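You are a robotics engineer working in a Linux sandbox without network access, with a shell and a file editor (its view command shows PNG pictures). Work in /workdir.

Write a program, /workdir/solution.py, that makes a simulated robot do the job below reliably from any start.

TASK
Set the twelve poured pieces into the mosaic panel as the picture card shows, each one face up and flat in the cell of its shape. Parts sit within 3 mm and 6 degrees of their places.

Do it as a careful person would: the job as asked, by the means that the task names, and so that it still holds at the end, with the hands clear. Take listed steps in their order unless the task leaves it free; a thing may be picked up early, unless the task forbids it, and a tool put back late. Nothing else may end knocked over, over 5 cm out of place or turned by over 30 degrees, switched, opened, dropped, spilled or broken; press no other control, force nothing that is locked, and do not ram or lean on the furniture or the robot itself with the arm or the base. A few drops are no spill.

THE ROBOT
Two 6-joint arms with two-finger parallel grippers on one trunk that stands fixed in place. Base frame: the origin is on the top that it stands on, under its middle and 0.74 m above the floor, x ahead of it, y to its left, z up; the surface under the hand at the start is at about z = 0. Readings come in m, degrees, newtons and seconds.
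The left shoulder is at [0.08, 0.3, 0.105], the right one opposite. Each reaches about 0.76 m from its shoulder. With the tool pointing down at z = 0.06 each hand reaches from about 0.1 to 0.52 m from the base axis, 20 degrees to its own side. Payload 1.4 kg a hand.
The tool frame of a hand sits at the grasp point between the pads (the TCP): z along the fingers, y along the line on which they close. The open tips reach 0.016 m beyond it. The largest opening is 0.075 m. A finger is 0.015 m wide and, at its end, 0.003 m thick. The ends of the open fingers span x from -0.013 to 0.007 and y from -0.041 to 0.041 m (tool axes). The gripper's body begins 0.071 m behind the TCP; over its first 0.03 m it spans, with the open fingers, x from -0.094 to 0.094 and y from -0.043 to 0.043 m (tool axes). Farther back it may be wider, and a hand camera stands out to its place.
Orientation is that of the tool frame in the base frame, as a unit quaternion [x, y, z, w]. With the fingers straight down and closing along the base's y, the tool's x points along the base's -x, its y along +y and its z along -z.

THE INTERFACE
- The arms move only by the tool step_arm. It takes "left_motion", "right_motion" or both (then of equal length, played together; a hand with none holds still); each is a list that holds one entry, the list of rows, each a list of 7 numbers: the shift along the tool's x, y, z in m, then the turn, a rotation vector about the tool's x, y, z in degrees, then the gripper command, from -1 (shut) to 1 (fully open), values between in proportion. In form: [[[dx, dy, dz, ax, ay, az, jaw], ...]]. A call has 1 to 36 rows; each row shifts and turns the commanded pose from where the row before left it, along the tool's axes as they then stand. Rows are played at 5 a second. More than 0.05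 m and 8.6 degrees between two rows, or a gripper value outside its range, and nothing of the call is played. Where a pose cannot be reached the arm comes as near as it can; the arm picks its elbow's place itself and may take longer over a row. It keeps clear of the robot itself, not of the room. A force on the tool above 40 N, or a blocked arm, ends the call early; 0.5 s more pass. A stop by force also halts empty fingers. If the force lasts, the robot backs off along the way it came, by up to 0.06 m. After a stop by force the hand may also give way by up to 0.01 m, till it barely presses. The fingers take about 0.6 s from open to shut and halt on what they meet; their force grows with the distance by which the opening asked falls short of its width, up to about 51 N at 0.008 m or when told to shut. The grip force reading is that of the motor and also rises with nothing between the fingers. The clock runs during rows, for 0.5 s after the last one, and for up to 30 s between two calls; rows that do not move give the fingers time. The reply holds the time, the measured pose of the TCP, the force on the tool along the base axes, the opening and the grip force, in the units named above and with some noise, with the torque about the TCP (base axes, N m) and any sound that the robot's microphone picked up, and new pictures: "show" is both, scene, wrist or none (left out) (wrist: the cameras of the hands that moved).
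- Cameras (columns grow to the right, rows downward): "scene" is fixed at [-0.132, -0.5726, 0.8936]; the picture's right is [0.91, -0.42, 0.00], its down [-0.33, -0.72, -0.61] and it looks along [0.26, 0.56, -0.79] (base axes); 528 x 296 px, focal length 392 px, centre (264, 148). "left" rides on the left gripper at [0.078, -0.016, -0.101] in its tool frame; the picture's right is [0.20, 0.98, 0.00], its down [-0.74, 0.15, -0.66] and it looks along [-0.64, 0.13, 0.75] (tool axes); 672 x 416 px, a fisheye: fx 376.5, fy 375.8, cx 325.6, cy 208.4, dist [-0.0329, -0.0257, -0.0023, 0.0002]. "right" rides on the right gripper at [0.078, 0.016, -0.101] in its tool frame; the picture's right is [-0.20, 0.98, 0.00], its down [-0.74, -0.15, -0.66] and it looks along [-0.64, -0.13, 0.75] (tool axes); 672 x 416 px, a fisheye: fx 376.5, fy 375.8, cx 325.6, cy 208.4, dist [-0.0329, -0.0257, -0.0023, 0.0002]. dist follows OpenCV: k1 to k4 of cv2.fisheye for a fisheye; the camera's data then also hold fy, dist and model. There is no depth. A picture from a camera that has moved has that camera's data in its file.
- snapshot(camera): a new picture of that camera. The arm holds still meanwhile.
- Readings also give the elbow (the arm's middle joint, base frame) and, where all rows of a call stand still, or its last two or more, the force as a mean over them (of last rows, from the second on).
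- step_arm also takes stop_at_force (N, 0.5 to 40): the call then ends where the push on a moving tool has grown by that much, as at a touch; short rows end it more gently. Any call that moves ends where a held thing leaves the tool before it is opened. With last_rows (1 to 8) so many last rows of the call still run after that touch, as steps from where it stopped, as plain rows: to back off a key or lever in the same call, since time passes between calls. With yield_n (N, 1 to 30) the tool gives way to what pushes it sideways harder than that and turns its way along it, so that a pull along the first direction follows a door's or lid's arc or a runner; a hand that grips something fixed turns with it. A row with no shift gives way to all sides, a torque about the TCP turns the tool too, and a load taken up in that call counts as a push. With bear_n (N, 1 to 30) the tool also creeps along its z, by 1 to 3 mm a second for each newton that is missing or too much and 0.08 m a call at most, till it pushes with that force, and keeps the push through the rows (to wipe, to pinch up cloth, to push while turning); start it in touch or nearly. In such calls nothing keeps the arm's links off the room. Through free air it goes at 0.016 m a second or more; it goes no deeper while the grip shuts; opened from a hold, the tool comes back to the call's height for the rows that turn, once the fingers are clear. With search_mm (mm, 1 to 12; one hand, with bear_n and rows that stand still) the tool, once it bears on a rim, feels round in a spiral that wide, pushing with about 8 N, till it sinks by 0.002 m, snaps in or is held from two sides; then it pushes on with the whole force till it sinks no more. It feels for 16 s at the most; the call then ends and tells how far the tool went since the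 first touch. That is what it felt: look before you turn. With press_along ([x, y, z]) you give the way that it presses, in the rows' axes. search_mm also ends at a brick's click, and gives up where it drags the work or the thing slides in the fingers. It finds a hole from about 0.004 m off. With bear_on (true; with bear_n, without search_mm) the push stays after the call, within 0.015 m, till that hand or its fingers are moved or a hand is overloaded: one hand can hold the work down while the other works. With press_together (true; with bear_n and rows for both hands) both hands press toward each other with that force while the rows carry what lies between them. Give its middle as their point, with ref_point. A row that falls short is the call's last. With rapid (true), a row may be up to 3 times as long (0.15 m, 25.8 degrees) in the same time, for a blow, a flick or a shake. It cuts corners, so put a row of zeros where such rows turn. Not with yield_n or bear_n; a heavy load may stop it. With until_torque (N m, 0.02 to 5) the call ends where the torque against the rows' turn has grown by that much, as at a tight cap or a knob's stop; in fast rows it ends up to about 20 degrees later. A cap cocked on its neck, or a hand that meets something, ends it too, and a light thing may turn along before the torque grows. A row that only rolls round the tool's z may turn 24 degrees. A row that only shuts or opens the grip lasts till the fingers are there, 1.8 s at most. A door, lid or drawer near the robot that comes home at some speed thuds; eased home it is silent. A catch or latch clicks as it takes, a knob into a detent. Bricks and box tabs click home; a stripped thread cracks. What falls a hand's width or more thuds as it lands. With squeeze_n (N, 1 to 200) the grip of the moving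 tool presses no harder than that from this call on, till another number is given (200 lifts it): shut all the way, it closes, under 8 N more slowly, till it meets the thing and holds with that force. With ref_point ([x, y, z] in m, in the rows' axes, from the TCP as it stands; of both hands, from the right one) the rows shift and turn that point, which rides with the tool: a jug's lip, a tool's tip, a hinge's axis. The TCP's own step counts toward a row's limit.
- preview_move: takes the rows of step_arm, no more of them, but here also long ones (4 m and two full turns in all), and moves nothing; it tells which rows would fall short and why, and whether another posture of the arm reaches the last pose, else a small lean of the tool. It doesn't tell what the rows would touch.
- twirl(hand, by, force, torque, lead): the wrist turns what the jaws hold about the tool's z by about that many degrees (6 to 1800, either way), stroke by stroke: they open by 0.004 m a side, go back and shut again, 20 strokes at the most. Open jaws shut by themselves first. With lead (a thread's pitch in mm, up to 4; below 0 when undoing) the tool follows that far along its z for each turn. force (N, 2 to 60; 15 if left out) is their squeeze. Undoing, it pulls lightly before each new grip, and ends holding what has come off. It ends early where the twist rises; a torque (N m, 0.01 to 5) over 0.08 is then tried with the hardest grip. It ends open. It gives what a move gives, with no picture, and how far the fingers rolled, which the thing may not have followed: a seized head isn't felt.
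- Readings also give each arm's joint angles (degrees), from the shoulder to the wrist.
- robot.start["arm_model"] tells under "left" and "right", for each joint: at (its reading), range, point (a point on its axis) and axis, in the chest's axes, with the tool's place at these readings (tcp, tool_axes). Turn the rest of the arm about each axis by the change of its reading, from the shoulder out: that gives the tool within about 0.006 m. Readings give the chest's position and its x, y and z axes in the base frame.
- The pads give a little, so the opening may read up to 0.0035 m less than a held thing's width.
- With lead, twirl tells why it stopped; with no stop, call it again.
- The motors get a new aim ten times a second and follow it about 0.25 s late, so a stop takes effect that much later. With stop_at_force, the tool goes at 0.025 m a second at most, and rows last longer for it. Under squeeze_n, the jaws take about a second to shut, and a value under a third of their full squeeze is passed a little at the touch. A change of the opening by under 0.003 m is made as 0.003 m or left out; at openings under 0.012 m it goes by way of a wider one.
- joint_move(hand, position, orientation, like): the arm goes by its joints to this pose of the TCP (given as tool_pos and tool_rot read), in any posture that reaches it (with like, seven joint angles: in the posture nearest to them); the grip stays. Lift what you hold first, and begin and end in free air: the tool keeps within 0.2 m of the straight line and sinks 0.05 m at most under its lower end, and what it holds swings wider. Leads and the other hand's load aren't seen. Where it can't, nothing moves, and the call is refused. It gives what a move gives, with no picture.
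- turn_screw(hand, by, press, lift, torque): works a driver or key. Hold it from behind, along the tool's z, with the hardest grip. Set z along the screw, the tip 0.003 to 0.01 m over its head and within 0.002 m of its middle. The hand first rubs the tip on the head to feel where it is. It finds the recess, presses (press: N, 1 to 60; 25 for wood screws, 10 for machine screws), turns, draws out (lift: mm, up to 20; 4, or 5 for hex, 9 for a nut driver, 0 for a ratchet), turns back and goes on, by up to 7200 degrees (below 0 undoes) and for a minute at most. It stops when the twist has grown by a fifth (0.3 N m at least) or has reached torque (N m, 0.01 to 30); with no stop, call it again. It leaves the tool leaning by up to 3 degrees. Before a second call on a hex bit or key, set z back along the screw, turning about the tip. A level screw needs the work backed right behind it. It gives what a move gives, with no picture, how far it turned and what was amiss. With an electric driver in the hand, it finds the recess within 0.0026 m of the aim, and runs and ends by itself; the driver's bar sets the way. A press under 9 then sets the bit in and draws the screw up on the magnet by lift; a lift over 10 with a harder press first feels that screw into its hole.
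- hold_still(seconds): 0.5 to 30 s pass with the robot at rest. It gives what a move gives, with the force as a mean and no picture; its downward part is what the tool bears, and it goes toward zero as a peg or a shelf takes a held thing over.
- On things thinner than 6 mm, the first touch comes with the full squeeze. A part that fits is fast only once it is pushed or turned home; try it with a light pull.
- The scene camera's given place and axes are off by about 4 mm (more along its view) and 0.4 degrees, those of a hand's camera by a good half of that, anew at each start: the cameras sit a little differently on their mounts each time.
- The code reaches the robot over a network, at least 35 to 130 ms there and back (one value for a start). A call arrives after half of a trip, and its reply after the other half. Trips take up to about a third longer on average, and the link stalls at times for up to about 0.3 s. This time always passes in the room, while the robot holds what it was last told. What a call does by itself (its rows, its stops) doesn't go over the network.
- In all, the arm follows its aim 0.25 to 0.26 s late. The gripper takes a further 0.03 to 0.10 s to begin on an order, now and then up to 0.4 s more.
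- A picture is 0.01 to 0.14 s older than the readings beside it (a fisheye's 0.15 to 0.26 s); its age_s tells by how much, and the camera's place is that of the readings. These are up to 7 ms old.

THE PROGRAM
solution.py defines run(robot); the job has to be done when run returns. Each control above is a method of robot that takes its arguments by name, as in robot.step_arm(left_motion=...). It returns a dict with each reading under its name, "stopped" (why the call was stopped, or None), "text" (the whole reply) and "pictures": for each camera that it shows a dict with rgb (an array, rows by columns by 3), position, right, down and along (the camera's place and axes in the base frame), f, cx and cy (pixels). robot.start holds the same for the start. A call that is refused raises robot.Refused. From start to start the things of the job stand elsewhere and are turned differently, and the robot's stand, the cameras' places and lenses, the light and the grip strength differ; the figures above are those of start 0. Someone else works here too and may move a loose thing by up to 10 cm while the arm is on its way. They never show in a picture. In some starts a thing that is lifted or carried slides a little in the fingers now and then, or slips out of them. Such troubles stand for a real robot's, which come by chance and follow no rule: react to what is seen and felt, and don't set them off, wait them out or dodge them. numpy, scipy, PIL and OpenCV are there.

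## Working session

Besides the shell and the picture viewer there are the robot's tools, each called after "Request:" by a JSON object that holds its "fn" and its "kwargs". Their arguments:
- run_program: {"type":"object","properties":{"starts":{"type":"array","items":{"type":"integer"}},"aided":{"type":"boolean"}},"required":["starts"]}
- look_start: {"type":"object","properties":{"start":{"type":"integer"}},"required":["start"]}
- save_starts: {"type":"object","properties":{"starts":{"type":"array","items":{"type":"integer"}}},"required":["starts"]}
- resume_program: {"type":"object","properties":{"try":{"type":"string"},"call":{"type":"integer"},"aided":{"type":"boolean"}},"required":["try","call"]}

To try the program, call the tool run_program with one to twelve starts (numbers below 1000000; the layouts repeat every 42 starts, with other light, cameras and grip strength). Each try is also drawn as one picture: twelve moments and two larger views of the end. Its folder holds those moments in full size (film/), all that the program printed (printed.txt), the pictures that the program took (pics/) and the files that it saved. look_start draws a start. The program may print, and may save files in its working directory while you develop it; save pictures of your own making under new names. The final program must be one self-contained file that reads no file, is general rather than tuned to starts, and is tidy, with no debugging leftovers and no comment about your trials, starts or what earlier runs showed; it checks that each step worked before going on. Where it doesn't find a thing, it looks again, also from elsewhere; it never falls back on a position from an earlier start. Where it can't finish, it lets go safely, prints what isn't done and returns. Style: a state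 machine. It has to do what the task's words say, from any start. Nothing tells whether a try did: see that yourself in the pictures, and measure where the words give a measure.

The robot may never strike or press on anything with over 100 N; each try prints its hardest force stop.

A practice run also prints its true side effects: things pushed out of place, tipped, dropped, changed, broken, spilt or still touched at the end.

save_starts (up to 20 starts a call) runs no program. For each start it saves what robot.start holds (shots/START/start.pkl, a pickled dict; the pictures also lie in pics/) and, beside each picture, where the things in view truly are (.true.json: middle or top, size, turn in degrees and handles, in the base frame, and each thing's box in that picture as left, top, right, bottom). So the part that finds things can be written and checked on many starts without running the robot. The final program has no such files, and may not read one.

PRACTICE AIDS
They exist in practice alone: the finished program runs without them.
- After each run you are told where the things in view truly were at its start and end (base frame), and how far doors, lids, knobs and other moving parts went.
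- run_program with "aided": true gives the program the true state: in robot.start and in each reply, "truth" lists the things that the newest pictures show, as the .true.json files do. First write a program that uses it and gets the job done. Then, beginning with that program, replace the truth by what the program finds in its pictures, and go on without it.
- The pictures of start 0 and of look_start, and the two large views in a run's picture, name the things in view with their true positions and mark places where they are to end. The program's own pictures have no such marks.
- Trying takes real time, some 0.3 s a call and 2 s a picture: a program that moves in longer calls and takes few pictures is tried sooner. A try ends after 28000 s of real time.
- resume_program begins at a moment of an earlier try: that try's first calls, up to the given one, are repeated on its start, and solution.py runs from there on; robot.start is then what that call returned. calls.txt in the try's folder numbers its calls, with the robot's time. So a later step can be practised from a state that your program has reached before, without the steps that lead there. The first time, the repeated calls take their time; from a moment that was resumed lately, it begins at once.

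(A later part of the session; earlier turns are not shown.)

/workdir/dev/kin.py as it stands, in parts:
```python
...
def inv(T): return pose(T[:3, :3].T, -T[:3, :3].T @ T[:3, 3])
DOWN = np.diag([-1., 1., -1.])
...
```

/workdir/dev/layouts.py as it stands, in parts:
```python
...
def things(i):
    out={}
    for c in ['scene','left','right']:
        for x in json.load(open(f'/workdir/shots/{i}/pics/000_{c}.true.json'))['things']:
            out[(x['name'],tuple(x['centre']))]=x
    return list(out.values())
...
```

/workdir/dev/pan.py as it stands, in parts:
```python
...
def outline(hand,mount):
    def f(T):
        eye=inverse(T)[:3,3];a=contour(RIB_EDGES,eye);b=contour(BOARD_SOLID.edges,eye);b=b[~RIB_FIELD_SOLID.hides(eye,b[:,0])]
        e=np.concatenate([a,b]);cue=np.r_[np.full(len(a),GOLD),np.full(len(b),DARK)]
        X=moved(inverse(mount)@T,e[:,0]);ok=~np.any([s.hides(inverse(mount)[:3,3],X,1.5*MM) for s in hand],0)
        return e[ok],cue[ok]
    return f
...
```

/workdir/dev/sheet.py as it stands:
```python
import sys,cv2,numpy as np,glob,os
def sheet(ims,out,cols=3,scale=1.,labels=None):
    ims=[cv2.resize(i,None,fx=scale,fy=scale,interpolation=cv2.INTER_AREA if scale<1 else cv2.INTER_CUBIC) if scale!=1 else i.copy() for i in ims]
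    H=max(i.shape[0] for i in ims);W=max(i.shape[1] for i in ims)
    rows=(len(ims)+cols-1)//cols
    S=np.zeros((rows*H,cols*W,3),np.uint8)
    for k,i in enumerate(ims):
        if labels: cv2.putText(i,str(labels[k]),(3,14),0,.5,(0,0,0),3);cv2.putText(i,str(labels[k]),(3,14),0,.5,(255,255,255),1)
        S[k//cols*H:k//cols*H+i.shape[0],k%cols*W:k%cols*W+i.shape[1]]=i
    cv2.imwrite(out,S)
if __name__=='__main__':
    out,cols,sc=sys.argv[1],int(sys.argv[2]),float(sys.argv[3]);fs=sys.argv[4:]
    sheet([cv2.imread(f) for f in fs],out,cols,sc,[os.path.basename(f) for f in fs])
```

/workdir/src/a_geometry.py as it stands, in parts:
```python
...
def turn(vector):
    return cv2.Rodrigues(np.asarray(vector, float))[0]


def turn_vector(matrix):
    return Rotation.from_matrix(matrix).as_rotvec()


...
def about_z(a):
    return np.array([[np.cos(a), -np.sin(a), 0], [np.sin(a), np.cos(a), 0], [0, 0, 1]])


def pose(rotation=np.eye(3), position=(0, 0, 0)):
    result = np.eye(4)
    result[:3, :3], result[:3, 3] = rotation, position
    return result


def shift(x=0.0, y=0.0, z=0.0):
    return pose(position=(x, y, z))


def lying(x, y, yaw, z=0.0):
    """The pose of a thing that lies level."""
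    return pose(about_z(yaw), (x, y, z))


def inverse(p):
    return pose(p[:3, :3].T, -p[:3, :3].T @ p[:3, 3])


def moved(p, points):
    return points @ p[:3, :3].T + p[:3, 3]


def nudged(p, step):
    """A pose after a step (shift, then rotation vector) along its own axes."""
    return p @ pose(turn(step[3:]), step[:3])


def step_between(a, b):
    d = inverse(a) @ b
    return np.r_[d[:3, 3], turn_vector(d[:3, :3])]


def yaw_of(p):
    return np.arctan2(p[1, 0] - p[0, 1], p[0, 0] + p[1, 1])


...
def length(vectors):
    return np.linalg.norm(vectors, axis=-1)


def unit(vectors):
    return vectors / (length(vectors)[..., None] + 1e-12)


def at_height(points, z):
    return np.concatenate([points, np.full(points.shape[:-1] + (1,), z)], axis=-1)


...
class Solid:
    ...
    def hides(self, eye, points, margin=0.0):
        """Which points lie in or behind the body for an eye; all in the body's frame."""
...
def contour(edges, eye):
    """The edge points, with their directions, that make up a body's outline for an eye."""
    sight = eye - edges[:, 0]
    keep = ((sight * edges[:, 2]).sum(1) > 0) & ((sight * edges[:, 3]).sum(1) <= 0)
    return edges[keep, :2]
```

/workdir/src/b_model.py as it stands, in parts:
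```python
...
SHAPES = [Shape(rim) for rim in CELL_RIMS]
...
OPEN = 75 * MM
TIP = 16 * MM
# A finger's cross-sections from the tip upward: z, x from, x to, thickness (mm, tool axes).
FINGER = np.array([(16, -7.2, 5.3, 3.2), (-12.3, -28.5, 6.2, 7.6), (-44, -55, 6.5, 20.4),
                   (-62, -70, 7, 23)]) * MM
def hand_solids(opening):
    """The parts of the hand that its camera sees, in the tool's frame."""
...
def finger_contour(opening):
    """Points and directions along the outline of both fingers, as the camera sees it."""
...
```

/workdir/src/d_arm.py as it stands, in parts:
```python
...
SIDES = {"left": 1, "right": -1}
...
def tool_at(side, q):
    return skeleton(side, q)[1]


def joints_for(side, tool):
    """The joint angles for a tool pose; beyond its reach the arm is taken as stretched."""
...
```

View /tmp/a.png

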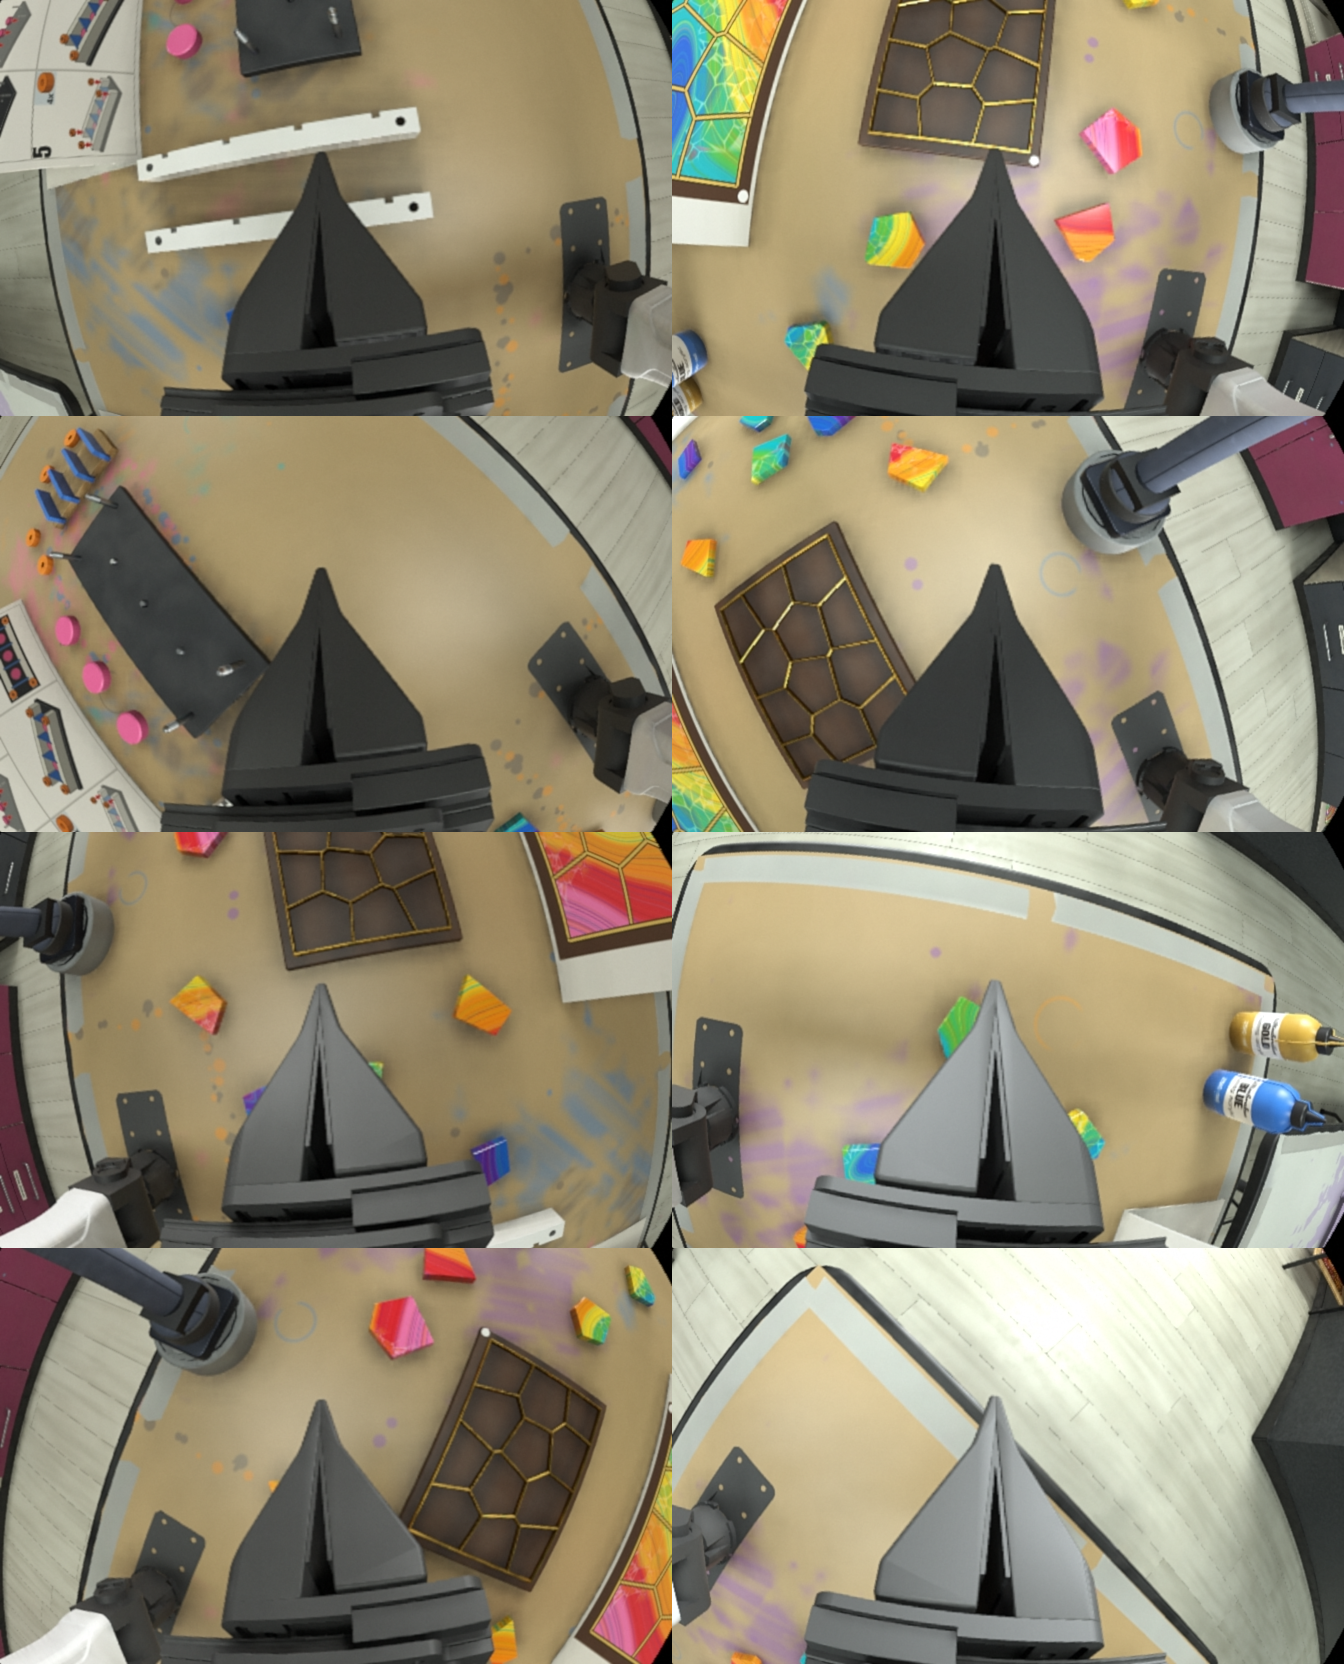

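```bash
cd /workdir/dev; python hue.py | tail -n +31 | cut -c1-110; cat ../runs/008_start6/pics/005_left.json; python - <<'E'
import pickle
L=pickle.load(open('/workdir/runs/008_start6/log.pkl','rb'))
print(L[5][2]['text']); print([(n,round(o.get('_dt',0),1),o['time_s']) for n,k,o in L[:20]])
E
```

```text
008_start21 left
[[ -0.7  -4.    5.8  -5.5  -1.2   0.8  -0.9  34.2  76.8  68.9  89.8 -46.8]
 [ -0.6  -2.3   3.1  -3.2  -1.1   0.3 -10.1  34.2  78.   67.7  90.   46.7]
 [  1.9  -0.9   1.4  -2.5  -0.5   3.3  69.8   4.2 117.1  58.7  89.9 -44.8]
 [  2.3  -1.2   1.3  -2.    0.4   3.8  55.9   4.6 118.1  57.6  90.1  43.8]
 [  0.3  -4.4   3.   -2.5  -0.5   1.4  14.7 -10.2 130.8  59.2  90.4 -42. ]
 [  0.   -2.5   3.   -3.1  -0.7   1.8  21.2  19.6  98.1  62.1  90.  -45.8]
 [  0.5  -0.5   0.2  -0.2   0.2   3.   10.3  19.7  99.4  60.9  90.2  45.7]
 [  1.9  -0.9   0.7  -1.2  -0.7   3.7  53.5 -11.6 131.9  59.8  90.1 -41.8]
 [  3.   -3.5   2.3  -2.    1.2   4.8  34.4 -11.2 132.9  58.4  90.1  41.9]
 [ -1.4  -3.6   4.   -4.6  -1.4   0.6 -19.4  13.5 106.4  60.2  90.3 -45.1]
 [ -1.9  -0.2   0.2  -1.1  -2.3  -0.5 -31.6  13.5 107.5  58.9  90.1  45.3]]
008_start21 right
[[  1.   -1.1   0.9  -0.8   1.2  -0.2  11.5   6.2 114.9  58.9  89.6  44.2]
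 [ -0.1  -1.    0.8  -0.7  -0.3  -2.   25.2   6.4 116.1  57.3  90.  -44.6]
 [  0.9  -1.4   1.5  -1.7   1.2  -0.3  51.4  -4.  125.4  58.5  89.8  43. ]
 [  0.8   0.1   0.7  -1.2   1.2  -0.4  68.   -3.7 126.3  57.1  90.  -42.9]
 [  0.7  -2.2   1.6  -1.2   0.6  -0.6  12.4 -12.4 132.5  59.7  90.4  41.9]
 [  1.1  -1.6   1.1  -0.8   1.1   0.2  31.1 -12.  133.5  58.4  89.9 -41.9]
 [ -0.4   0.2  -0.3   0.3  -1.   -1.6  -8.6  31.   81.6  67.1  90.1  46.4]
 [ -0.7  -1.9   2.5  -2.2  -1.2  -1.8   1.   31.4  82.4  66.2  90.1 -46.4]
 [  0.1  -1.4   1.3  -1.3   0.1  -0.9  -7.6   2.9 118.5  58.3  90.2  44.6]
 [ -0.2  -2.1   2.1  -2.1  -0.   -0.9   6.1   3.5 119.2  57.3  89.7 -44.3]
 [  0.7  -2.7   3.9  -3.6   1.5  -0.6  15.   36.   73.4  70.2  90.1  47.1]
 [  0.5  -2.5   3.9  -3.8   1.1  -0.4  24.3  36.2  74.5  69.2  90.  -46.9]]
008_start6 left
[[ -0.   -1.1   1.4  -0.9   0.6   1.9  15.8  23.1  93.5  63.2  89.9 -46. ]
 [  0.2   0.8  -1.3   1.6   0.2   1.8   5.4  23.4  94.   62.6  90.   46.2]
 [  0.1  -0.9   0.8  -0.6   0.1   2.  -11.5  -6.4 127.6  58.5  90.1 -43. ]
 [  0.8   0.7  -0.5   0.6   0.1   2.5 -28.4  -5.9 128.4  57.5  90.   42.9]
 [ -0.5  -0.9   0.6  -0.2   0.4   1.1  23.7 -12.1 132.3  59.9  89.8 -42. ]
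 [  0.3   0.6  -0.4   0.5   0.3   1.4   4.9 -12.  133.6  58.6  90.2  41.7]
 [  0.4  -0.6   1.1  -0.9   0.4   2.5 -18.7  33.   78.6  68.1  90.2 -46.6]
 [  1.    0.3  -0.2   0.5   0.9   2.3 -28.2  33.4  79.1  67.5  90.   46.5]
 [ -0.7  -1.5   1.6  -0.4   1.    1.1  62.9  -8.4 129.3  59.   90.  -42.8]
 [  0.2  -0.2   0.2   0.4   1.2   1.5  45.1  -8.  130.1  57.8  90.1  42.3]
 [ -0.1  -0.6   0.8  -0.6   0.2   1.7  -1.5  28.5  85.7  65.5  90.2 -46.6]
 [  0.6   0.5  -0.8   1.    0.8   2.4 -11.3  29.1  85.7  65.1  89.9  46.2]]
008_start6 right
[[  0.5   2.   -2.5   3.    0.4  -2.2   1.3  18.3 100.3  61.2  89.8  45.5]
 [ -0.2   0.7  -0.8   1.    0.   -3.   12.7  18.8 100.8  60.5  89.9 -45.7]
 [ -1.1   1.9  -1.5   1.8  -0.7  -4.8  26.4   1.5 120.   58.2  89.9  44. ]
 [ -2.3  -1.    1.4  -0.8  -0.9  -5.2  41.2   1.7 121.2  57.   89.9 -44. ]
 [ -0.    1.2  -2.1   2.4   0.5  -3.8  20.7  40.1  67.4  72.5  90.2  47.2]
 [ -0.8   0.7  -0.8   1.1  -0.1  -3.5  29.   40.2  68.3  71.5  90.  -46.8]]
time_s: 9.3
left_tool_pos: [0.3071, 0.4389, 0.2328]
left_tool_rot: [0.664, 0.666, 0.24, -0.24]
left_ft_force: [1.3, 0.4, 0.2]
left_mean force: [0.8, 0.34, 0.48]
left_torque: [0.0, 0.01, 0.0]
left_opening: 0.0
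left_grip_force: 43.1
left_joint angles: [0.3, -4.7, 0.0, 99.6, 85.3, 129.7, -89.6]
left_elbow: [0.0588, 0.3001, 0.3682]
right_tool_pos: [0.3056, -0.16, 0.2319]
right_tool_rot: [0.664, 0.667, 0.239, -0.242]
right_ft_force: [-0.2, -0.3, -1.0]
right_mean force: [-0.54, 0.11, -0.55]
right_torque: [-0.01, 0.0, 0.02]
right_opening: 0.0
right_grip_force: 43.4
right_joint angles: [0.0, -4.9, 0.0, 100.0, 85.2, 50.3, 89.7]
right_elbow: [0.058, -0.3002, 0.368]
left joints allow a turn about the tool's z of: [20.0, -220.0]
right joints allow a turn about the tool's z of: [20.0, -220.0]
chest position: [0.0001, 0.0001, 0.1049]
chest axes: [[1.0, 0.0, 0.0], [0.0, 1.0, 0.0], [0.0, 0.0, 1.0]]
[('start', 0, 0.0), ('joint_move', 1.4, 1.2), ('joint_move', 1.1, 2.3), ('step_arm', 5.0, 4.5), ('step_arm', 3.8, 6.1), ('step_arm', 6.2, 9.3), ('step_arm', 4.2, 10.9), ('step_arm', 5.5, 13.3), ('step_arm', 4.1, 14.7), ('step_arm', 3.7, 16.0), ('step_arm', 3.8, 17.4), ('step_arm', 3.6, 18.8), ('step_arm', 2.0, 20.6), ('step_arm', 4.4, 22.9), ('step_arm', 4.2, 25.3), ('step_arm', 4.2, 27.7), ('step_arm', 4.1, 30.0), ('step_arm', 4.5, 33.2), ('step_arm', 3.8, 35.6), ('step_arm', 3.8, 38.0)]cat: ../runs/008_start6/pics/005_left.json: No such file or directory
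```

```bash
cd /workdir; cat >> src/d_arm.py <<'E'


class Arm:
    """Drives one soft arm to readings of its joints: rows are queued, then played together."""

    FRICTION = np.array([0.15, 0.33, 0.22, 0.27, 0.3, 0.27]) * DEG

    def __init__(self, robot, hand):
        self.robot, self.hand, self.side = robot, hand, SIDES[hand]
        self.sag = np.zeros(6)
        self.rows = []
        self.gap = OPEN
        self.squeeze = SQUEEZE
        self.read(robot.start)
        self.aim, self.astray = self.tool, True

    def read(self, reply):
        self.tool = pose(Rotation.from_quat(reply[self.hand + "_tool_rot"]).as_matrix(), reply[self.hand + "_tool_pos"])
        self.joints = self.goal = joints_for(self.side, self.tool)
        self.opening = reply[self.hand + "_opening"]
        self.picture = reply.get("pictures", {}).get(self.hand)

    def jump(self, joints):
        """Goes through free air by the joints, after which the commanded pose is known again."""
        aim = tool_at(self.side, joints + self.sag)
        self.read(self.robot.joint_move(
            hand=self.hand, position=aim[:3, 3].tolist(), like=np.insert(joints / DEG, 2, 0).tolist(),
            orientation=Rotation.from_matrix(aim[:3, :3]).as_quat().tolist()))
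        self.aim, self.astray = aim, False

    def row(self, aim):
        step = step_between(self.aim, aim)
        self.rows.append([*step[:3].tolist(), *(step[3:] / DEG).tolist(), 2 * float(self.gap) / OPEN - 1])
        self.aim = aim

    def head_for(self, joints, stride=0.045, rows=1):
        """Queues a straight move, aimed beyond the goal by what friction will hold back."""
        heading = np.clip((joints - self.goal) / (0.1 * DEG), -1, 1)
        start, end = self.aim, tool_at(self.side, joints + self.sag + self.FRICTION * heading)
        step = step_between(start, end)
        count = max(rows, int(length(step[:3]) / stride) + 1, int(length(step[3:]) / (8.4 * DEG)) + 1)
        for k in range(count):
            self.row(nudged(start, step * (k + 1) / count))
        self.goal = joints

    def wait(self, rows):
        for _ in range(rows):
            self.row(self.aim)

    def set_gap(self, gap):
        self.gap = float(np.clip(gap, 0, OPEN))

    def play(self, look=True, free=True):
        """Plays the queued rows; False if they were cut short. In free air it learns the sag."""
        self.wait(2)
        rows, self.rows, goal = self.rows, [], self.goal
        while rows:
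            part, rows = rows[:36], rows[36:]
            reply = self.robot.step_arm(**{self.hand + "_motion": [part]}, squeeze_n=self.squeeze,
                                        show="wrist" if look and not rows else "none")
            note("move", self.hand, self.joints, goal, joints_for(self.side, self.aim), self.sag.copy(), free)  #D
            self.read(reply)
            if reply["stopped"]:
                print("stopped", reply["stopped"])  #D
                self.aim, self.astray = tool_at(self.side, self.joints + self.sag), True
                return False
        if np.abs(goal - self.joints).max() > 4 * DEG:
            self.astray = True
        elif free:
            self.sag += 0.6 * (goal - self.joints)
        return True
E
python - <<'E'
import re
p='/workdir/src/b_model.py';s=open(p).read()
s=s.replace("TIP = 16 * MM\n","TIP = 16 * MM\nSQUEEZE = 200\n")
open(p,'w').write(s)
E
cat > src/e_belief.py <<'E'


# ---------------------------------------------------------------- where things are

PANEL = len(SHAPES)


class Belief:
    """A Kalman filter over the places of the things and the errors of the arms' readings.

    An arm has six joint offsets, a fixed error of its tool's pose, and a passing one that
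    fades as it moves. A thing has x, y and yaw.
    """

    JOINT_DOUBT = np.array([1, 1, 1.5, 2, 1.5, 2.5]) * DEG
    FIXED_DOUBT = np.array([3 * MM, 3 * MM, 2 * MM, DEG, DEG, DEG])
    PASSING_DOUBT = np.array([2 * MM, 2 * MM, 1.2 * MM, 0.7 * DEG, 0.7 * DEG, 0.7 * DEG])
    FIT_DOUBT = np.array([0.1 * MM, 0.1 * MM, 0.15 * MM, 0.1 * DEG, 0.1 * DEG, 0.1 * DEG])

    def __init__(self):
        doubt = np.r_[np.tile(np.r_[self.JOINT_DOUBT, self.FIXED_DOUBT, self.PASSING_DOUBT], 2), np.ones(3 * PANEL + 3)]
        self.mean, self.covariance = np.zeros(len(doubt)), np.diag(doubt ** 2)
        self.last = {side: np.zeros(6) for side in SIDES.values()}
        self.known = set()

    @staticmethod
    def arm_slots(side):
        return np.arange(18) + (0 if side > 0 else 18)

    @staticmethod
    def thing_slots(thing):
        return np.arange(3) + 36 + 3 * thing

    def place(self, thing):
        return lying(*self.mean[self.thing_slots(thing)])

    def enter(self, thing, place, doubt=0.03):
        """Takes a thing to lie at a place, whatever was known of it."""
        slots = self.thing_slots(thing)
        self.mean[slots] = place[0, 3], place[1, 3], yaw_of(place)
        self.covariance[slots] = self.covariance[:, slots] = 0
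        self.covariance[slots, slots] = np.array([doubt, doubt, 15 * doubt]) ** 2
        self.known.add(thing)

    def loosen(self, thing, by):
        slots = self.thing_slots(thing)
        self.covariance[slots, slots] += np.array([by, by, 10 * by]) ** 2

    def fading(self, side, joints):
        return np.exp(-length(joints - self.last[side]) / (100 * DEG))

    def arm_at(self, side, joints):
        slots, keep = self.arm_slots(side)[12:], self.fading(side, joints) * 0.97
        self.mean[slots] *= keep
        self.covariance[slots] *= keep
        self.covariance[:, slots] *= keep
        self.covariance[slots, slots] += (1 - keep ** 2) * self.PASSING_DOUBT ** 2
        self.last[side] = joints

    def tool(self, side, joints):
        """The true pose of a tool at a reading of its joints."""
        errors = self.mean[self.arm_slots(side)]
        return nudged(tool_at(side, joints + errors[:6]), errors[6:12] + errors[12:] * self.fading(side, joints))

    def joints(self, side, tool):
        """The reading at which a tool truly has a pose."""
        errors = self.mean[self.arm_slots(side)]
        passing = errors[12:] * self.fading(side, joints_for(side, tool) - errors[:6])
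        return joints_for(side, tool @ inverse(nudged(np.eye(4), errors[6:12] + passing))) - errors[:6]

    def expect(self, side, thing):
        """A thing's pose in the tool's frame, the state's slots it depends on, and its slopes."""
        def seen(x):
            return inverse(nudged(tool_at(side, self.last[side] + x[:6]), x[6:12] + x[12:18])) @ lying(*x[18:])
        slots = np.r_[self.arm_slots(side), self.thing_slots(thing)]
        state = self.mean[slots]
        here = seen(state)
        changes = np.array([inverse(here) @ seen(state + d) for d in np.eye(21) * 1e-5]) / 1e-5
        return here, slots, np.c_[changes[:, :3, 3], changes[:, 2, 1], changes[:, 0, 2], changes[:, 1, 0]].T

    def doubt(self, side, thing):
        _, slots, slopes = self.expect(side, thing)
        return np.sqrt(np.diag(slopes @ self.covariance[np.ix_(slots, slots)] @ slopes.T))

    def update(self, side, thing, seen, information):
        """Takes in a thing's pose in the tool's frame; a big surprise means that it was moved."""
        noise = np.linalg.inv(information + np.eye(6)) + np.diag(self.FIT_DOUBT ** 2)
        for _ in range(2):
            here, slots, slopes = self.expect(side, thing)
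            surprise = step_between(here, seen)
            shared = self.covariance[:, slots] @ slopes.T
            weight = np.linalg.inv(slopes @ shared[slots] + noise)
            note("update", side, thing, surprise, surprise @ weight @ surprise)  #D
            if surprise @ weight @ surprise < 50:
                self.mean += shared @ weight @ surprise
                self.covariance -= shared @ weight @ shared.T
                self.covariance = (self.covariance + self.covariance.T) / 2
                return True
            before = self.mean.copy(), self.covariance.copy()
            self.enter(thing, self.tool(side, self.last[side]) @ seen)
        self.mean, self.covariance = before
        return False
E
```

```text
(no output)
```

```bash
cd /workdir; python - <<'E'
p='/workdir/src/e_belief.py';s=open(p).read()
s=s.replace("""            before = self.mean.copy(), self.covariance.copy()
""","").replace("""        self.mean, self.covariance = before
""","")
s=s.replace('''    def doubt(self, side, thing):
        _, slots, slopes = self.expect(side, thing)
        return np.sqrt(np.diag(slopes @ self.covariance[np.ix_(slots, slots)] @ slopes.T))
''','''    def doubt(self, side, thing):
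        """The covariance of a thing's expected pose, along its own axes."""
        _, slots, slopes = self.expect(side, thing)
        return slopes @ self.covariance[np.ix_(slots, slots)] @ slopes.T
''')
open(p,'w').write(s)
E
cat > src/c_vision.py <<'E'


# ---------------------------------------------------------------- pictures

OPPONENTS = np.array([[0.71, -0.71, 0], [0.41, 0.41, -0.82], [0.35, 0.35, 0.35]], np.float32)
VIVID, DARK, GOLD = range(3)


def sample(image, uv):
    """An image's values at any array of pixel positions."""
    flat = uv.reshape(-1, 2).astype(np.float32)
    grid = np.pad(flat, ((0, 512 - len(flat) % 512), (0, 0))).reshape(-1, 512, 2)
    values = cv2.remap(image, grid, None, cv2.INTER_LINEAR, borderMode=cv2.BORDER_REPLICATE)
    return values.reshape(-1, *image.shape[2:])[:len(flat)].reshape(uv.shape[:-1] + image.shape[2:])


def ramp(value, low, high):
    return np.clip((value - low) / (high - low), 0, 1)


def doubt_of(sideways, height, tilt, yaw):
    """The covariance of a pose from standard deviations in mm and degrees."""
    return np.diag(np.square([sideways * MM, sideways * MM, height * MM, tilt * DEG, tilt * DEG, yaw * DEG]))


class View:
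    """An arm's newest picture and the cues drawn from its colours; points are in the tool's frame."""

    def __init__(self, arm):
        picture = arm.picture
        self.arm, self.joints, self.opening = arm, arm.joints, arm.opening
        self.hand = hand_solids(arm.opening)
        self.focal = np.array([picture["f"], picture["fy"]])
        self.centre = np.array([picture["cx"], picture["cy"]])
        self.lens = [*picture["dist"][::-1], 1]
        rgb = cv2.GaussianBlur(np.asarray(picture["rgb"], np.float32), (0, 0), 0.6)
        self.size = np.array(rgb.shape[1::-1])
        self.colour = rgb @ OPPONENTS.T
        red, green, blue = cv2.split(np.log(rgb + 10))
        warm, yellow = red - green, (red + green) / 2 - blue
        self.cues = cv2.merge([
            ramp(np.hypot(warm - 0.12, yellow - yellow.clip(-0.1, 0.42)), 0.13, 0.42),
            -1.5 * np.maximum(np.maximum(red, green), blue),
            ramp(yellow - np.abs(warm - 0.2).clip(0.2) + 0.2, 0.25, 0.8)])

    def eye(self, frame=np.eye(4)):
        return (inverse(frame) @ self.arm.camera)[:3, 3]

    def pixels(self, points):
        points = moved(inverse(self.arm.camera), points)
        radius = np.hypot(points[..., 0], points[..., 1]) + 1e-12
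        angle = np.arctan2(radius, points[..., 2])
        bent = np.where(angle < 1.2, angle * np.polyval(self.lens, angle ** 2), 10)
        return points[..., :2] * (bent / radius)[..., None] * self.focal + self.centre

    def frames(self, uv, border=4):
        return ((uv > border) & (uv < self.size - 1 - border)).all(-1) & (
            length((uv - self.centre) / self.focal) < 0.92)

    def shows(self, points, bodies=()):
        """Which points are in the picture, hidden neither by the hand nor by (solid, pose) bodies."""
        shown = self.frames(self.pixels(points))
        for solid in self.hand:
            shown[shown] = ~solid.hides(self.eye(), points[shown], 1.5 * MM)
        for solid, frame in bodies:
            shown[shown] = ~solid.hides(self.eye(frame), moved(inverse(frame), points[shown]), 0.4 * MM)
        return shown

    def hues(self, points):
        """The hue at points as a vector, as long as the colour is vivid."""
        uv = self.pixels(points)
        return unit(sample(self.colour, uv)[..., :2]) * sample(self.cues, uv)[..., VIVID, None]

    def edges_near(self, uv, normals, cue, reach):
        """Offsets and strengths of the three best edges along each normal, the cue falling."""
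        side = int(np.clip(reach, 4, 8))
        steps = np.arange(-2 * reach - side, 2 * reach + side + 1) / 2
        across = np.c_[normals[:, 1], -normals[:, 0]][:, None]
        line = uv[:, None] + normals[:, None] * steps[:, None]
        lines = np.stack([line - 1.2 * across, line, line + 1.2 * across])
        colour = sample(self.colour, lines).mean(0)
        sums = sample(self.cues, lines).mean(0)[np.arange(len(uv)), :, cue].cumsum(1)
        at = np.arange(side, len(steps) - side)
        fall = (sums[:, at - 1] - sums[:, at - side] - sums[:, at + side] + sums[:, at + 1]) / (side - 1)
        before, here, after = (length(colour[:, at + k + 2] - colour[:, at + k - 2]) for k in (-1, 0, 1))
        strength = (here > before) * (here >= after) * ramp(here, 3, 15) * (1 + here / 200)
        strength *= (0.35 if reach <= 2 else 0.03) + ramp(fall, 0.03, 0.4)
        offsets = steps[at] + 0.25 * (after - before) / np.maximum(2 * here - before - after, 1e-6)
        best = np.argsort(-strength, axis=1)[:, :3]
        return np.take_along_axis(offsets, best, 1).clip(-reach, reach), np.take_along_axis(strength, best, 1)


class Fit:
    """A body's pose, got by drawing its outline onto the picture's edges.

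    outline(pose) gives the visible edge points with their directions, and the cue of each.
    The guess is trusted as far as its covariance, doubt, says. Edges are sought within the
    given reaches in pixels, one round each. support is the share of points that found one.
    """

    def __init__(self, view, outline, guess, doubt, reaches, start=None):
        self.pose, self.support, self.count = guess if start is None else start, 0.0, 0
        self.information = np.zeros((6, 6))
        prior = np.linalg.inv(doubt)
        for reach in reaches:
            edges, cue = outline(self.pose)
            points, along, self.count = edges[:, 0], edges[:, 1], len(edges)
            if self.count < 12:
                self.support = 0.0
                return
            uv, *beside = view.pixels(moved(self.pose, points + np.eye(4, 3, -1)[:, None] * 1e-5))
            slopes = (np.stack(beside, 1) - uv[:, None]) / 1e-5
            tangents = unit((slopes * along[..., None]).sum(1))
            normals = np.c_[-tangents[:, 1], tangents[:, 0]]
            rates = (slopes * normals[:, None]).sum(2)
            jacobian = np.c_[rates, np.cross(points, rates)]
            offsets, strengths = view.edges_near(uv, normals, cue, reach)
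            pull = prior @ step_between(guess, self.pose)
            step = np.zeros(6)
            for width in np.geomspace(reach / 2, max(0.5, reach / 6), 7):
                weights = strengths * np.exp(-0.5 * ((offsets - (jacobian @ step)[:, None]) / width) ** 2)
                weights /= weights.sum(1, keepdims=True) + 0.15
                noise = (2.5 * width) ** 2
                self.information = jacobian.T @ (jacobian * weights.sum(1)[:, None]) / noise
                step = np.linalg.solve(self.information + prior, jacobian.T @ (weights * offsets).sum(1) / noise - pull)
            self.pose = nudged(self.pose, step)
            agrees = (strengths * (np.abs(offsets - (jacobian @ step)[:, None]) < 1.2)).max(1) > 0.3
            self.support = agrees.mean()
            self.agrees, self.points = agrees, points  #D
E
python - <<'E'
p='/workdir/src/d_arm.py';s=open(p).read()
s=s.replace("""        self.aim, self.astray = self.tool, True

""","""        self.aim, self.astray = self.tool, True
        axes = np.array([self.picture[name] for name in ("right", "down", "along")]).T
        self.camera = inverse(self.tool) @ pose(turn(turn_vector(axes)), self.picture["position"])

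""")
open(p,'w').write(s)
E
cat > dev/lib.py <<'E'
import glob,pickle,json,sys,time,os
sys.path.insert(0,'/workdir/dev')
NOTES=[]
def note(*a): NOTES.append(a)
for _f in sorted(glob.glob('/workdir/src/[a-z]_*.py')): exec(compile(open(_f).read(),_f,'exec'))
from sheet import sheet
np.set_printoptions(precision=2,suppress=True,linewidth=170)
def rd(o,h): return pose(Rotation.from_quat(o[h+'_tool_rot']).as_matrix(),o[h+'_tool_pos'])
def campose(p):
    u,_,v=np.linalg.svd(np.array([p['right'],p['down'],p['along']]).T);return pose(u@v,p['position'])
def logpics(run):
    return [(i,h,p,o) for i,(n,kw,o) in enumerate(pickle.load(open('/workdir/runs/'+run+'/log.pkl','rb'))) for h,p in o.get('pictures',{}).items() if h!='scene']
def shot(s): return pickle.load(open(f'/workdir/shots/{s}/start.pkl','rb'))
SZ=[(46, 48), (56, 56), (60, 40), (53, 56), (51, 58), (52, 55), (59, 52), (49, 56), (38, 45), (54, 48), (57, 55), (57, 41)]
def truth_poses(tr):
    out={}
    for t in tr:
        if 'piece' in t['name']:
            k=int(np.argmin(np.abs(np.array(SZ)-1000*np.array(t['size'][:2])).sum(1)));c=SHAPES[k].outline.corners
            out[k]=lying(*t['centre'][:2],t['yaw']*DEG,t['foot_top_z'][0])@shift(*-(c.min(0)+c.max(0))/2)
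        elif 'panel' in t['name']: out[12]=lying(*t['centre'][:2],t['yaw']*DEG)
        elif 'card' in t['name']: out['card']=lying(*t['centre'][:2],t['yaw']*DEG)
    return out
def canvas(p,s=2,g=1): return cv2.resize((255*(p['rgb'][...,::-1]/255.)**g).astype(np.uint8),None,fx=s,fy=s,interpolation=cv2.INTER_CUBIC)
def dots(im,uv,col=(0,0,255),s=2,r=1):
    for q in uv:
        if abs(q).max()<3000: cv2.circle(im,tuple(((q+.5)*s-.5).round().astype(int).tolist()),r,col,-1)
def drawfit(im,v,f,s=2,r=1,col=(0,255,0)):
    if f.count>=12:
        uv=v.pixels(moved(f.pose,f.points));dots(im,uv[f.agrees],col,s,r);dots(im,uv[~f.agrees],(0,0,255),s,r)
class Stub:
    def __init__(s,start): s.start=start
E
cat > dev/cover.py <<'E'
from lib import *
from layouts import things
o=shot(0);arms={h:Arm(Stub(o),h) for h in SIDES}
P=[T for i in range(42) for k,T in truth_poses(things(i)).items() if k in range(12)]
ring=np.array([(0.03*np.cos(a),.03*np.sin(a),.01) for a in np.arange(8)*np.pi/4])
X=np.concatenate([moved(T,ring) for T in P])
gx,gy=np.meshgrid(np.arange(.75,-.05,-.005),np.arange(.85,-.65,-.005),indexing='ij');G=at_height(np.stack([gx,gy],-1),.01).reshape(-1,3)
for op in (.075,0.):
  for poses in ([(-30,-5,100,85,130,-90),(10,-5,100,85,130,-90),(40,-5,100,85,130,-90),(35,-5,100,85,50,90),(-5,-5,100,85,50,90),(-45,-5,100,85,50,90)],
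              [(0,-5,100,85,130,-90),(35,-5,100,85,130,-90),(35,-5,100,85,50,90),(0,-5,100,85,50,90),(-35,-5,100,85,50,90)],
              [(5,-5,100,85,130,-90),(30,-5,100,85,50,90),(0,5,90,85,50,90),(-40,-5,100,85,50,90)],
              [(-10,0,95,85,130,-90),(30,-5,100,85,130,-90),(25,-5,100,85,50,90),(-30,0,95,85,50,90)],
              ):
    cnt=np.zeros(len(P));m=np.zeros(len(G))
    for h,a in arms.items():
        a.opening=op;v=View(a)
        for q in poses:
            T=inverse(tool_at(a.side,np.radians(q)));cnt+=v.shows(moved(T,X)).reshape(-1,8).mean(1)>.8;m+=v.shows(moved(T,G))
    print(op,len(poses),np.bincount(cnt.astype(int)),[P[i][:2,3].round(2).tolist() for i in np.where(cnt<1)[0]][:12])
E
cd dev; python cover.py
```

```text
0.075 6 [ 23  79 153 120  46  36  36] [[0.15, 0.28], [0.18, -0.24], [0.47, 0.22], [0.15, 0.31], [0.35, 0.0], [0.16, 0.24], [0.22, -0.25], [0.14, 0.22], [0.22, 0.34], [0.19, 0.27], [0.2, 0.34], [0.18, 0.33]]
0.075 5 [ 27 104 169  97  45  21  30] [[0.47, -0.2], [0.15, 0.28], [0.41, 0.45], [0.45, 0.44], [0.15, 0.31], [0.46, 0.44], [0.49, -0.21], [0.45, 0.46], [0.22, 0.34], [0.42, 0.48], [0.19, 0.27], [0.2, 0.34]]
0.075 4 [ 60 152 136  77  19  15  34] [[0.25, -0.25], [0.49, -0.15], [0.25, -0.23], [0.15, 0.28], [0.54, 0.3], [0.23, -0.25], [0.59, 0.28], [0.23, 0.26], [0.18, -0.24], [0.25, -0.23], [0.17, 0.37], [0.48, -0.16]]
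0.075 4 [ 55 146 207  45  40] [[0.25, -0.25], [0.25, 0.22], [0.48, -0.46], [0.25, -0.23], [0.27, -0.27], [0.15, 0.28], [0.23, -0.25], [0.27, 0.26], [0.23, 0.26], [0.18, -0.24], [0.25, -0.23], [0.26, 0.26]]
0.0 6 [  1  36 161 173  79  30  13] [[0.23, 0.61]]
0.0 5 [ 13  62 185 136  60  24  13] [[0.32, -0.27], [0.3, 0.26], [0.31, -0.28], [0.33, -0.26], [0.32, 0.28], [0.37, -0.29], [0.31, 0.27], [0.32, -0.28], [0.32, -0.27], [0.36, 0.74], [0.25, 0.7], [0.23, 0.61]]
0.0 4 [ 35 157 134 100  24  26  17] [[0.3, -0.34], [0.28, 0.3], [0.25, 0.35], [0.31, 0.37], [0.34, 0.37], [0.3, -0.36], [0.28, -0.39], [0.31, -0.28], [0.32, 0.42], [0.28, 0.33], [0.25, -0.31], [0.32, 0.4]]
0.0 4 [ 34 143 224  66  26] [[0.38, 0.29], [0.27, -0.27], [0.38, 0.32], [0.34, -0.26], [0.37, 0.33], [0.32, -0.27], [0.38, -0.29], [0.3, 0.26], [0.35, 0.25], [0.31, -0.28], [0.33, -0.26], [0.3, -0.29]]
```

```bash
cd /workdir; cat > src/f_world.py <<'E'


# ---------------------------------------------------------------- seeing the things

def piece_outline(view, piece, bodies=(), sunk=False):
    """The outline of a piece; of one that is sunk among the ribs, just its upper part."""
    def outline(frame):
        edges = contour(SHAPES[piece].solid.edges, view.eye(frame))
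        if sunk:
            edges = edges[edges[:, 0, 2] > THICKNESS / 2]
        edges = edges[view.shows(moved(frame, edges[:, 0]), bodies)]
        return edges, np.full(len(edges), VIVID)
    return outline


def panel_outline(view, on_panel, bodies=()):
    """The outline of the ribs and the board, less what the pieces on the panel hide."""
    def outline(frame):
        eye = view.eye(frame)
        ribs, board = contour(RIB_EDGES, eye), contour(BOARD_SOLID.edges, eye)
        board = board[~RIB_FIELD_SOLID.hides(eye, board[:, 0])]
        edges, cue = np.concatenate([ribs, board]), np.repeat([GOLD, DARK], [len(ribs), len(board)])
        pieces = [(SHAPES[piece].solid, frame @ place) for piece, place in on_panel.items()]
        shown = view.shows(moved(frame, edges[:, 0]), [*bodies, *pieces])
        return edges[shown], cue[shown]
    return outline


def finger_outline(view):
    edges = finger_contour(view.opening)

    def outline(frame):
        shown = view.frames(view.pixels(moved(frame, edges[:, 0])))
        return edges[shown], np.full(shown.sum(), DARK)
    return outline


def best_fit(view, outline, guess, doubt, enough=0.8):
    """Fits an outline from ever farther starts round a guess, till one fit is good enough."""
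    gap = length(view.eye(guess)) / 18
    span = min(3, int(3 * np.sqrt(doubt[0, 0] + doubt[1, 1]) / gap))
    starts = sorted(itertools.product(range(-span, span + 1), repeat=2), key=lambda s: np.hypot(*s))
    best = None
    for x, y in starts:
        fit = Fit(view, outline, guess, doubt, (14, 9, 5, 3, 2), guess @ shift(x * gap, y * gap))
        if best is None or fit.support * min(fit.count, 60) > best.support * min(best.count, 60):
            best = fit
        if best.support > enough:
            break
    return best


class World:
    """What the cameras have made out: the panel, the pieces on and off it, and the held one."""

    def __init__(self):
        self.belief = Belief()
        self.on_panel = {}
        self.held = None
        self.in_hand = np.eye(4)

    def loose(self):
        return sorted(self.belief.known - {PANEL, self.held} - set(self.on_panel))

    def place(self, thing):
        if thing in self.on_panel:
            return self.belief.place(PANEL) @ self.on_panel[thing]
        return self.belief.place(thing)

    def tool(self, arm):
        return self.belief.tool(arm.side, arm.joints)

    def bodies(self, view, but=None):
        """The pieces that can hide something in a view, with their poses in the tool's frame."""
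        to_tool = inverse(self.tool(view.arm))
        bodies = [(SHAPES[piece].solid, to_tool @ self.place(piece)) for piece in self.loose() if piece != but]
        bodies = [(solid, frame) for solid, frame in bodies if view.frames(view.pixels(frame[:3, 3]), -60)]
        return bodies + ([(SHAPES[self.held].solid, self.in_hand)] if self.held is not None else [])

    def outline(self, view, thing):
        if thing == PANEL:
            return panel_outline(view, self.on_panel, self.bodies(view))
        return piece_outline(view, thing, self.bodies(view, thing))

    def track(self, view, thing):
        """Looks for a thing where it is expected: True if it is there, None if out of sight."""
        side, outline = view.arm.side, self.outline(view, thing)
        guess = self.belief.expect(side, thing)[0]
        if len(outline(guess)[0]) < (100 if thing == PANEL else 45):
            return None
        fit = best_fit(view, outline, guess, 4 * self.belief.doubt(side, thing))
        note("fit", view, thing, fit)  #D
        return bool(fit.support > 0.6) and self.belief.update(side, thing, fit.pose, fit.information)

    def track_held(self, view, doubt):
        fit = best_fit(view, piece_outline(view, self.held), self.in_hand, doubt)
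        note("fit", view, "held", fit)  #D
        if fit.support > 0.55:
            self.in_hand = fit.pose
        return fit.support > 0.55
E
cat > src/g_plan.py <<'E'


# ---------------------------------------------------------------- planning

def grasp_lines(outline):
    """Ways to pinch an outline: (cost, whether a pad lies flush on a side, frame, width).

    The frame lies midway between the pads and has the tool's axes.
    """
    rim = outline.rim(0.25 * MM)
    flush = [(normal, True) for normal in outline.normals]
    askew = [(about_z(angle)[:2, 0], False) for angle in np.arange(0, 180, 12) * DEG]
    lines = []
    for closing, on_side in flush + askew:
        sideways = np.array([-closing[1], closing[0]])
        along, across = rim @ closing, rim @ sideways
        options = []
        for offset in np.arange(-12, 13) * MM:
            core, pad = (along[np.abs(across - offset) < half] for half in (2.5 * MM, 7.5 * MM))
            slants = np.array([pad.max() - core.max(), core.min() - pad.min()]) / (5 * MM)
            if slants.max() < 0.3 and np.ptp(core) < OPEN - 9 * MM and (not on_side or along.max() - along[
                    np.abs(np.abs(across - offset) - 5 * MM) < 0.3 * MM].clip(core.max() - 0.02).min() < 0.03):
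                cost = 4 * slants.sum() + (offset / (11 * MM)) ** 2
                options.append((cost, offset, (core.max() + core.min()) / 2, np.ptp(core)))
        if options:
            cost, offset, middle, width = min(options)
            for way in (1, -1):
                frame = lying(*(offset * sideways + middle * closing), np.arctan2(-way * closing[0], way * closing[1]))
                lines.append((cost, on_side, frame @ pose(DOWN), width))
    return lines
E
cat > dev/t.py <<'E'
from lib import *
ims=[]
for k,s in enumerate(SHAPES):
    L=grasp_lines(s.outline)[::2]
    im=np.full((330,330,3),255,np.uint8);px=lambda p:(int(165+4000*p[0]),int(165-4000*p[1]))
    cv2.polylines(im,[np.array([px(p) for p in s.outline.corners])],True,(0,0,0));cv2.circle(im,px((0,0)),3,(0,0,0))
    print(k,[(round(c,2),round(w*1000)) for c,f,T,w in L if f],sum(not f for c,f,T,w in L))
    for c,f,T,w in L:
        if f:
            for sg in (1,-1): cv2.line(im,px(moved(T,np.array([-.006,sg*w/2,0]))),px(moved(T,np.array([.006,sg*w/2,0]))),(0,0,255),3)
        cv2.line(im,px(moved(T,np.array([0,-w/2,0]))),px(moved(T,np.array([0,w/2,0]))),(0,0,255) if f else (200,200,200))
    ims.append(im)
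sheet(ims,'/tmp/a.png',4)
E
cd dev; python t.py
```

```text
0 [(np.float64(0.53), 46), (np.float64(0.99), 41), (np.float64(0.53), 46), (np.float64(0.98), 41)] 10
1 [(np.float64(0.98), 54), (np.float64(0.3), 55), (np.float64(1.16), 57), (np.float64(0.5), 56), (np.float64(0.13), 62), (np.float64(0.21), 55)] 14
2 [(np.float64(0.64), 38), (np.float64(0.4), 59), (np.float64(0.64), 37), (np.float64(0.3), 58)] 9
3 [(np.float64(0.51), 55), (np.float64(0.3), 53), (np.float64(0.51), 55), (np.float64(0.3), 64), (np.float64(1.06), 51)] 9
4 [(np.float64(0.13), 57), (np.float64(0.07), 62), (np.float64(0.14), 51), (np.float64(0.13), 64), (np.float64(0.07), 57), (np.float64(0.14), 51)] 13
5 [(np.float64(0.01), 53), (np.float64(0.13), 51), (np.float64(0.01), 56), (np.float64(0.03), 53), (np.float64(0.3), 52)] 15
6 [(np.float64(0.62), 59), (np.float64(0.88), 52), (np.float64(0.4), 53), (np.float64(0.0), 59), (np.float64(0.67), 52), (np.float64(0.13), 52)] 14
7 [(np.float64(2.0), 54), (np.float64(0.37), 49), (np.float64(1.0), 54), (np.float64(1.81), 59)] 14
8 [(np.float64(0.86), 42), (np.float64(0.43), 36), (np.float64(0.9), 42), (np.float64(0.45), 36)] 9
9 [(np.float64(0.53), 63), (np.float64(1.0), 49), (np.float64(0.12), 50), (np.float64(0.81), 48), (np.float64(0.12), 50)] 10
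10 [(np.float64(0.4), 56), (np.float64(0.37), 55), (np.float64(0.0), 52), (np.float64(0.37), 55), (np.float64(0.83), 57)] 12
11 [(np.float64(0.99), 37), (np.float64(1.98), 56), (np.float64(0.98), 38), (np.float64(0.3), 55)] 9
```

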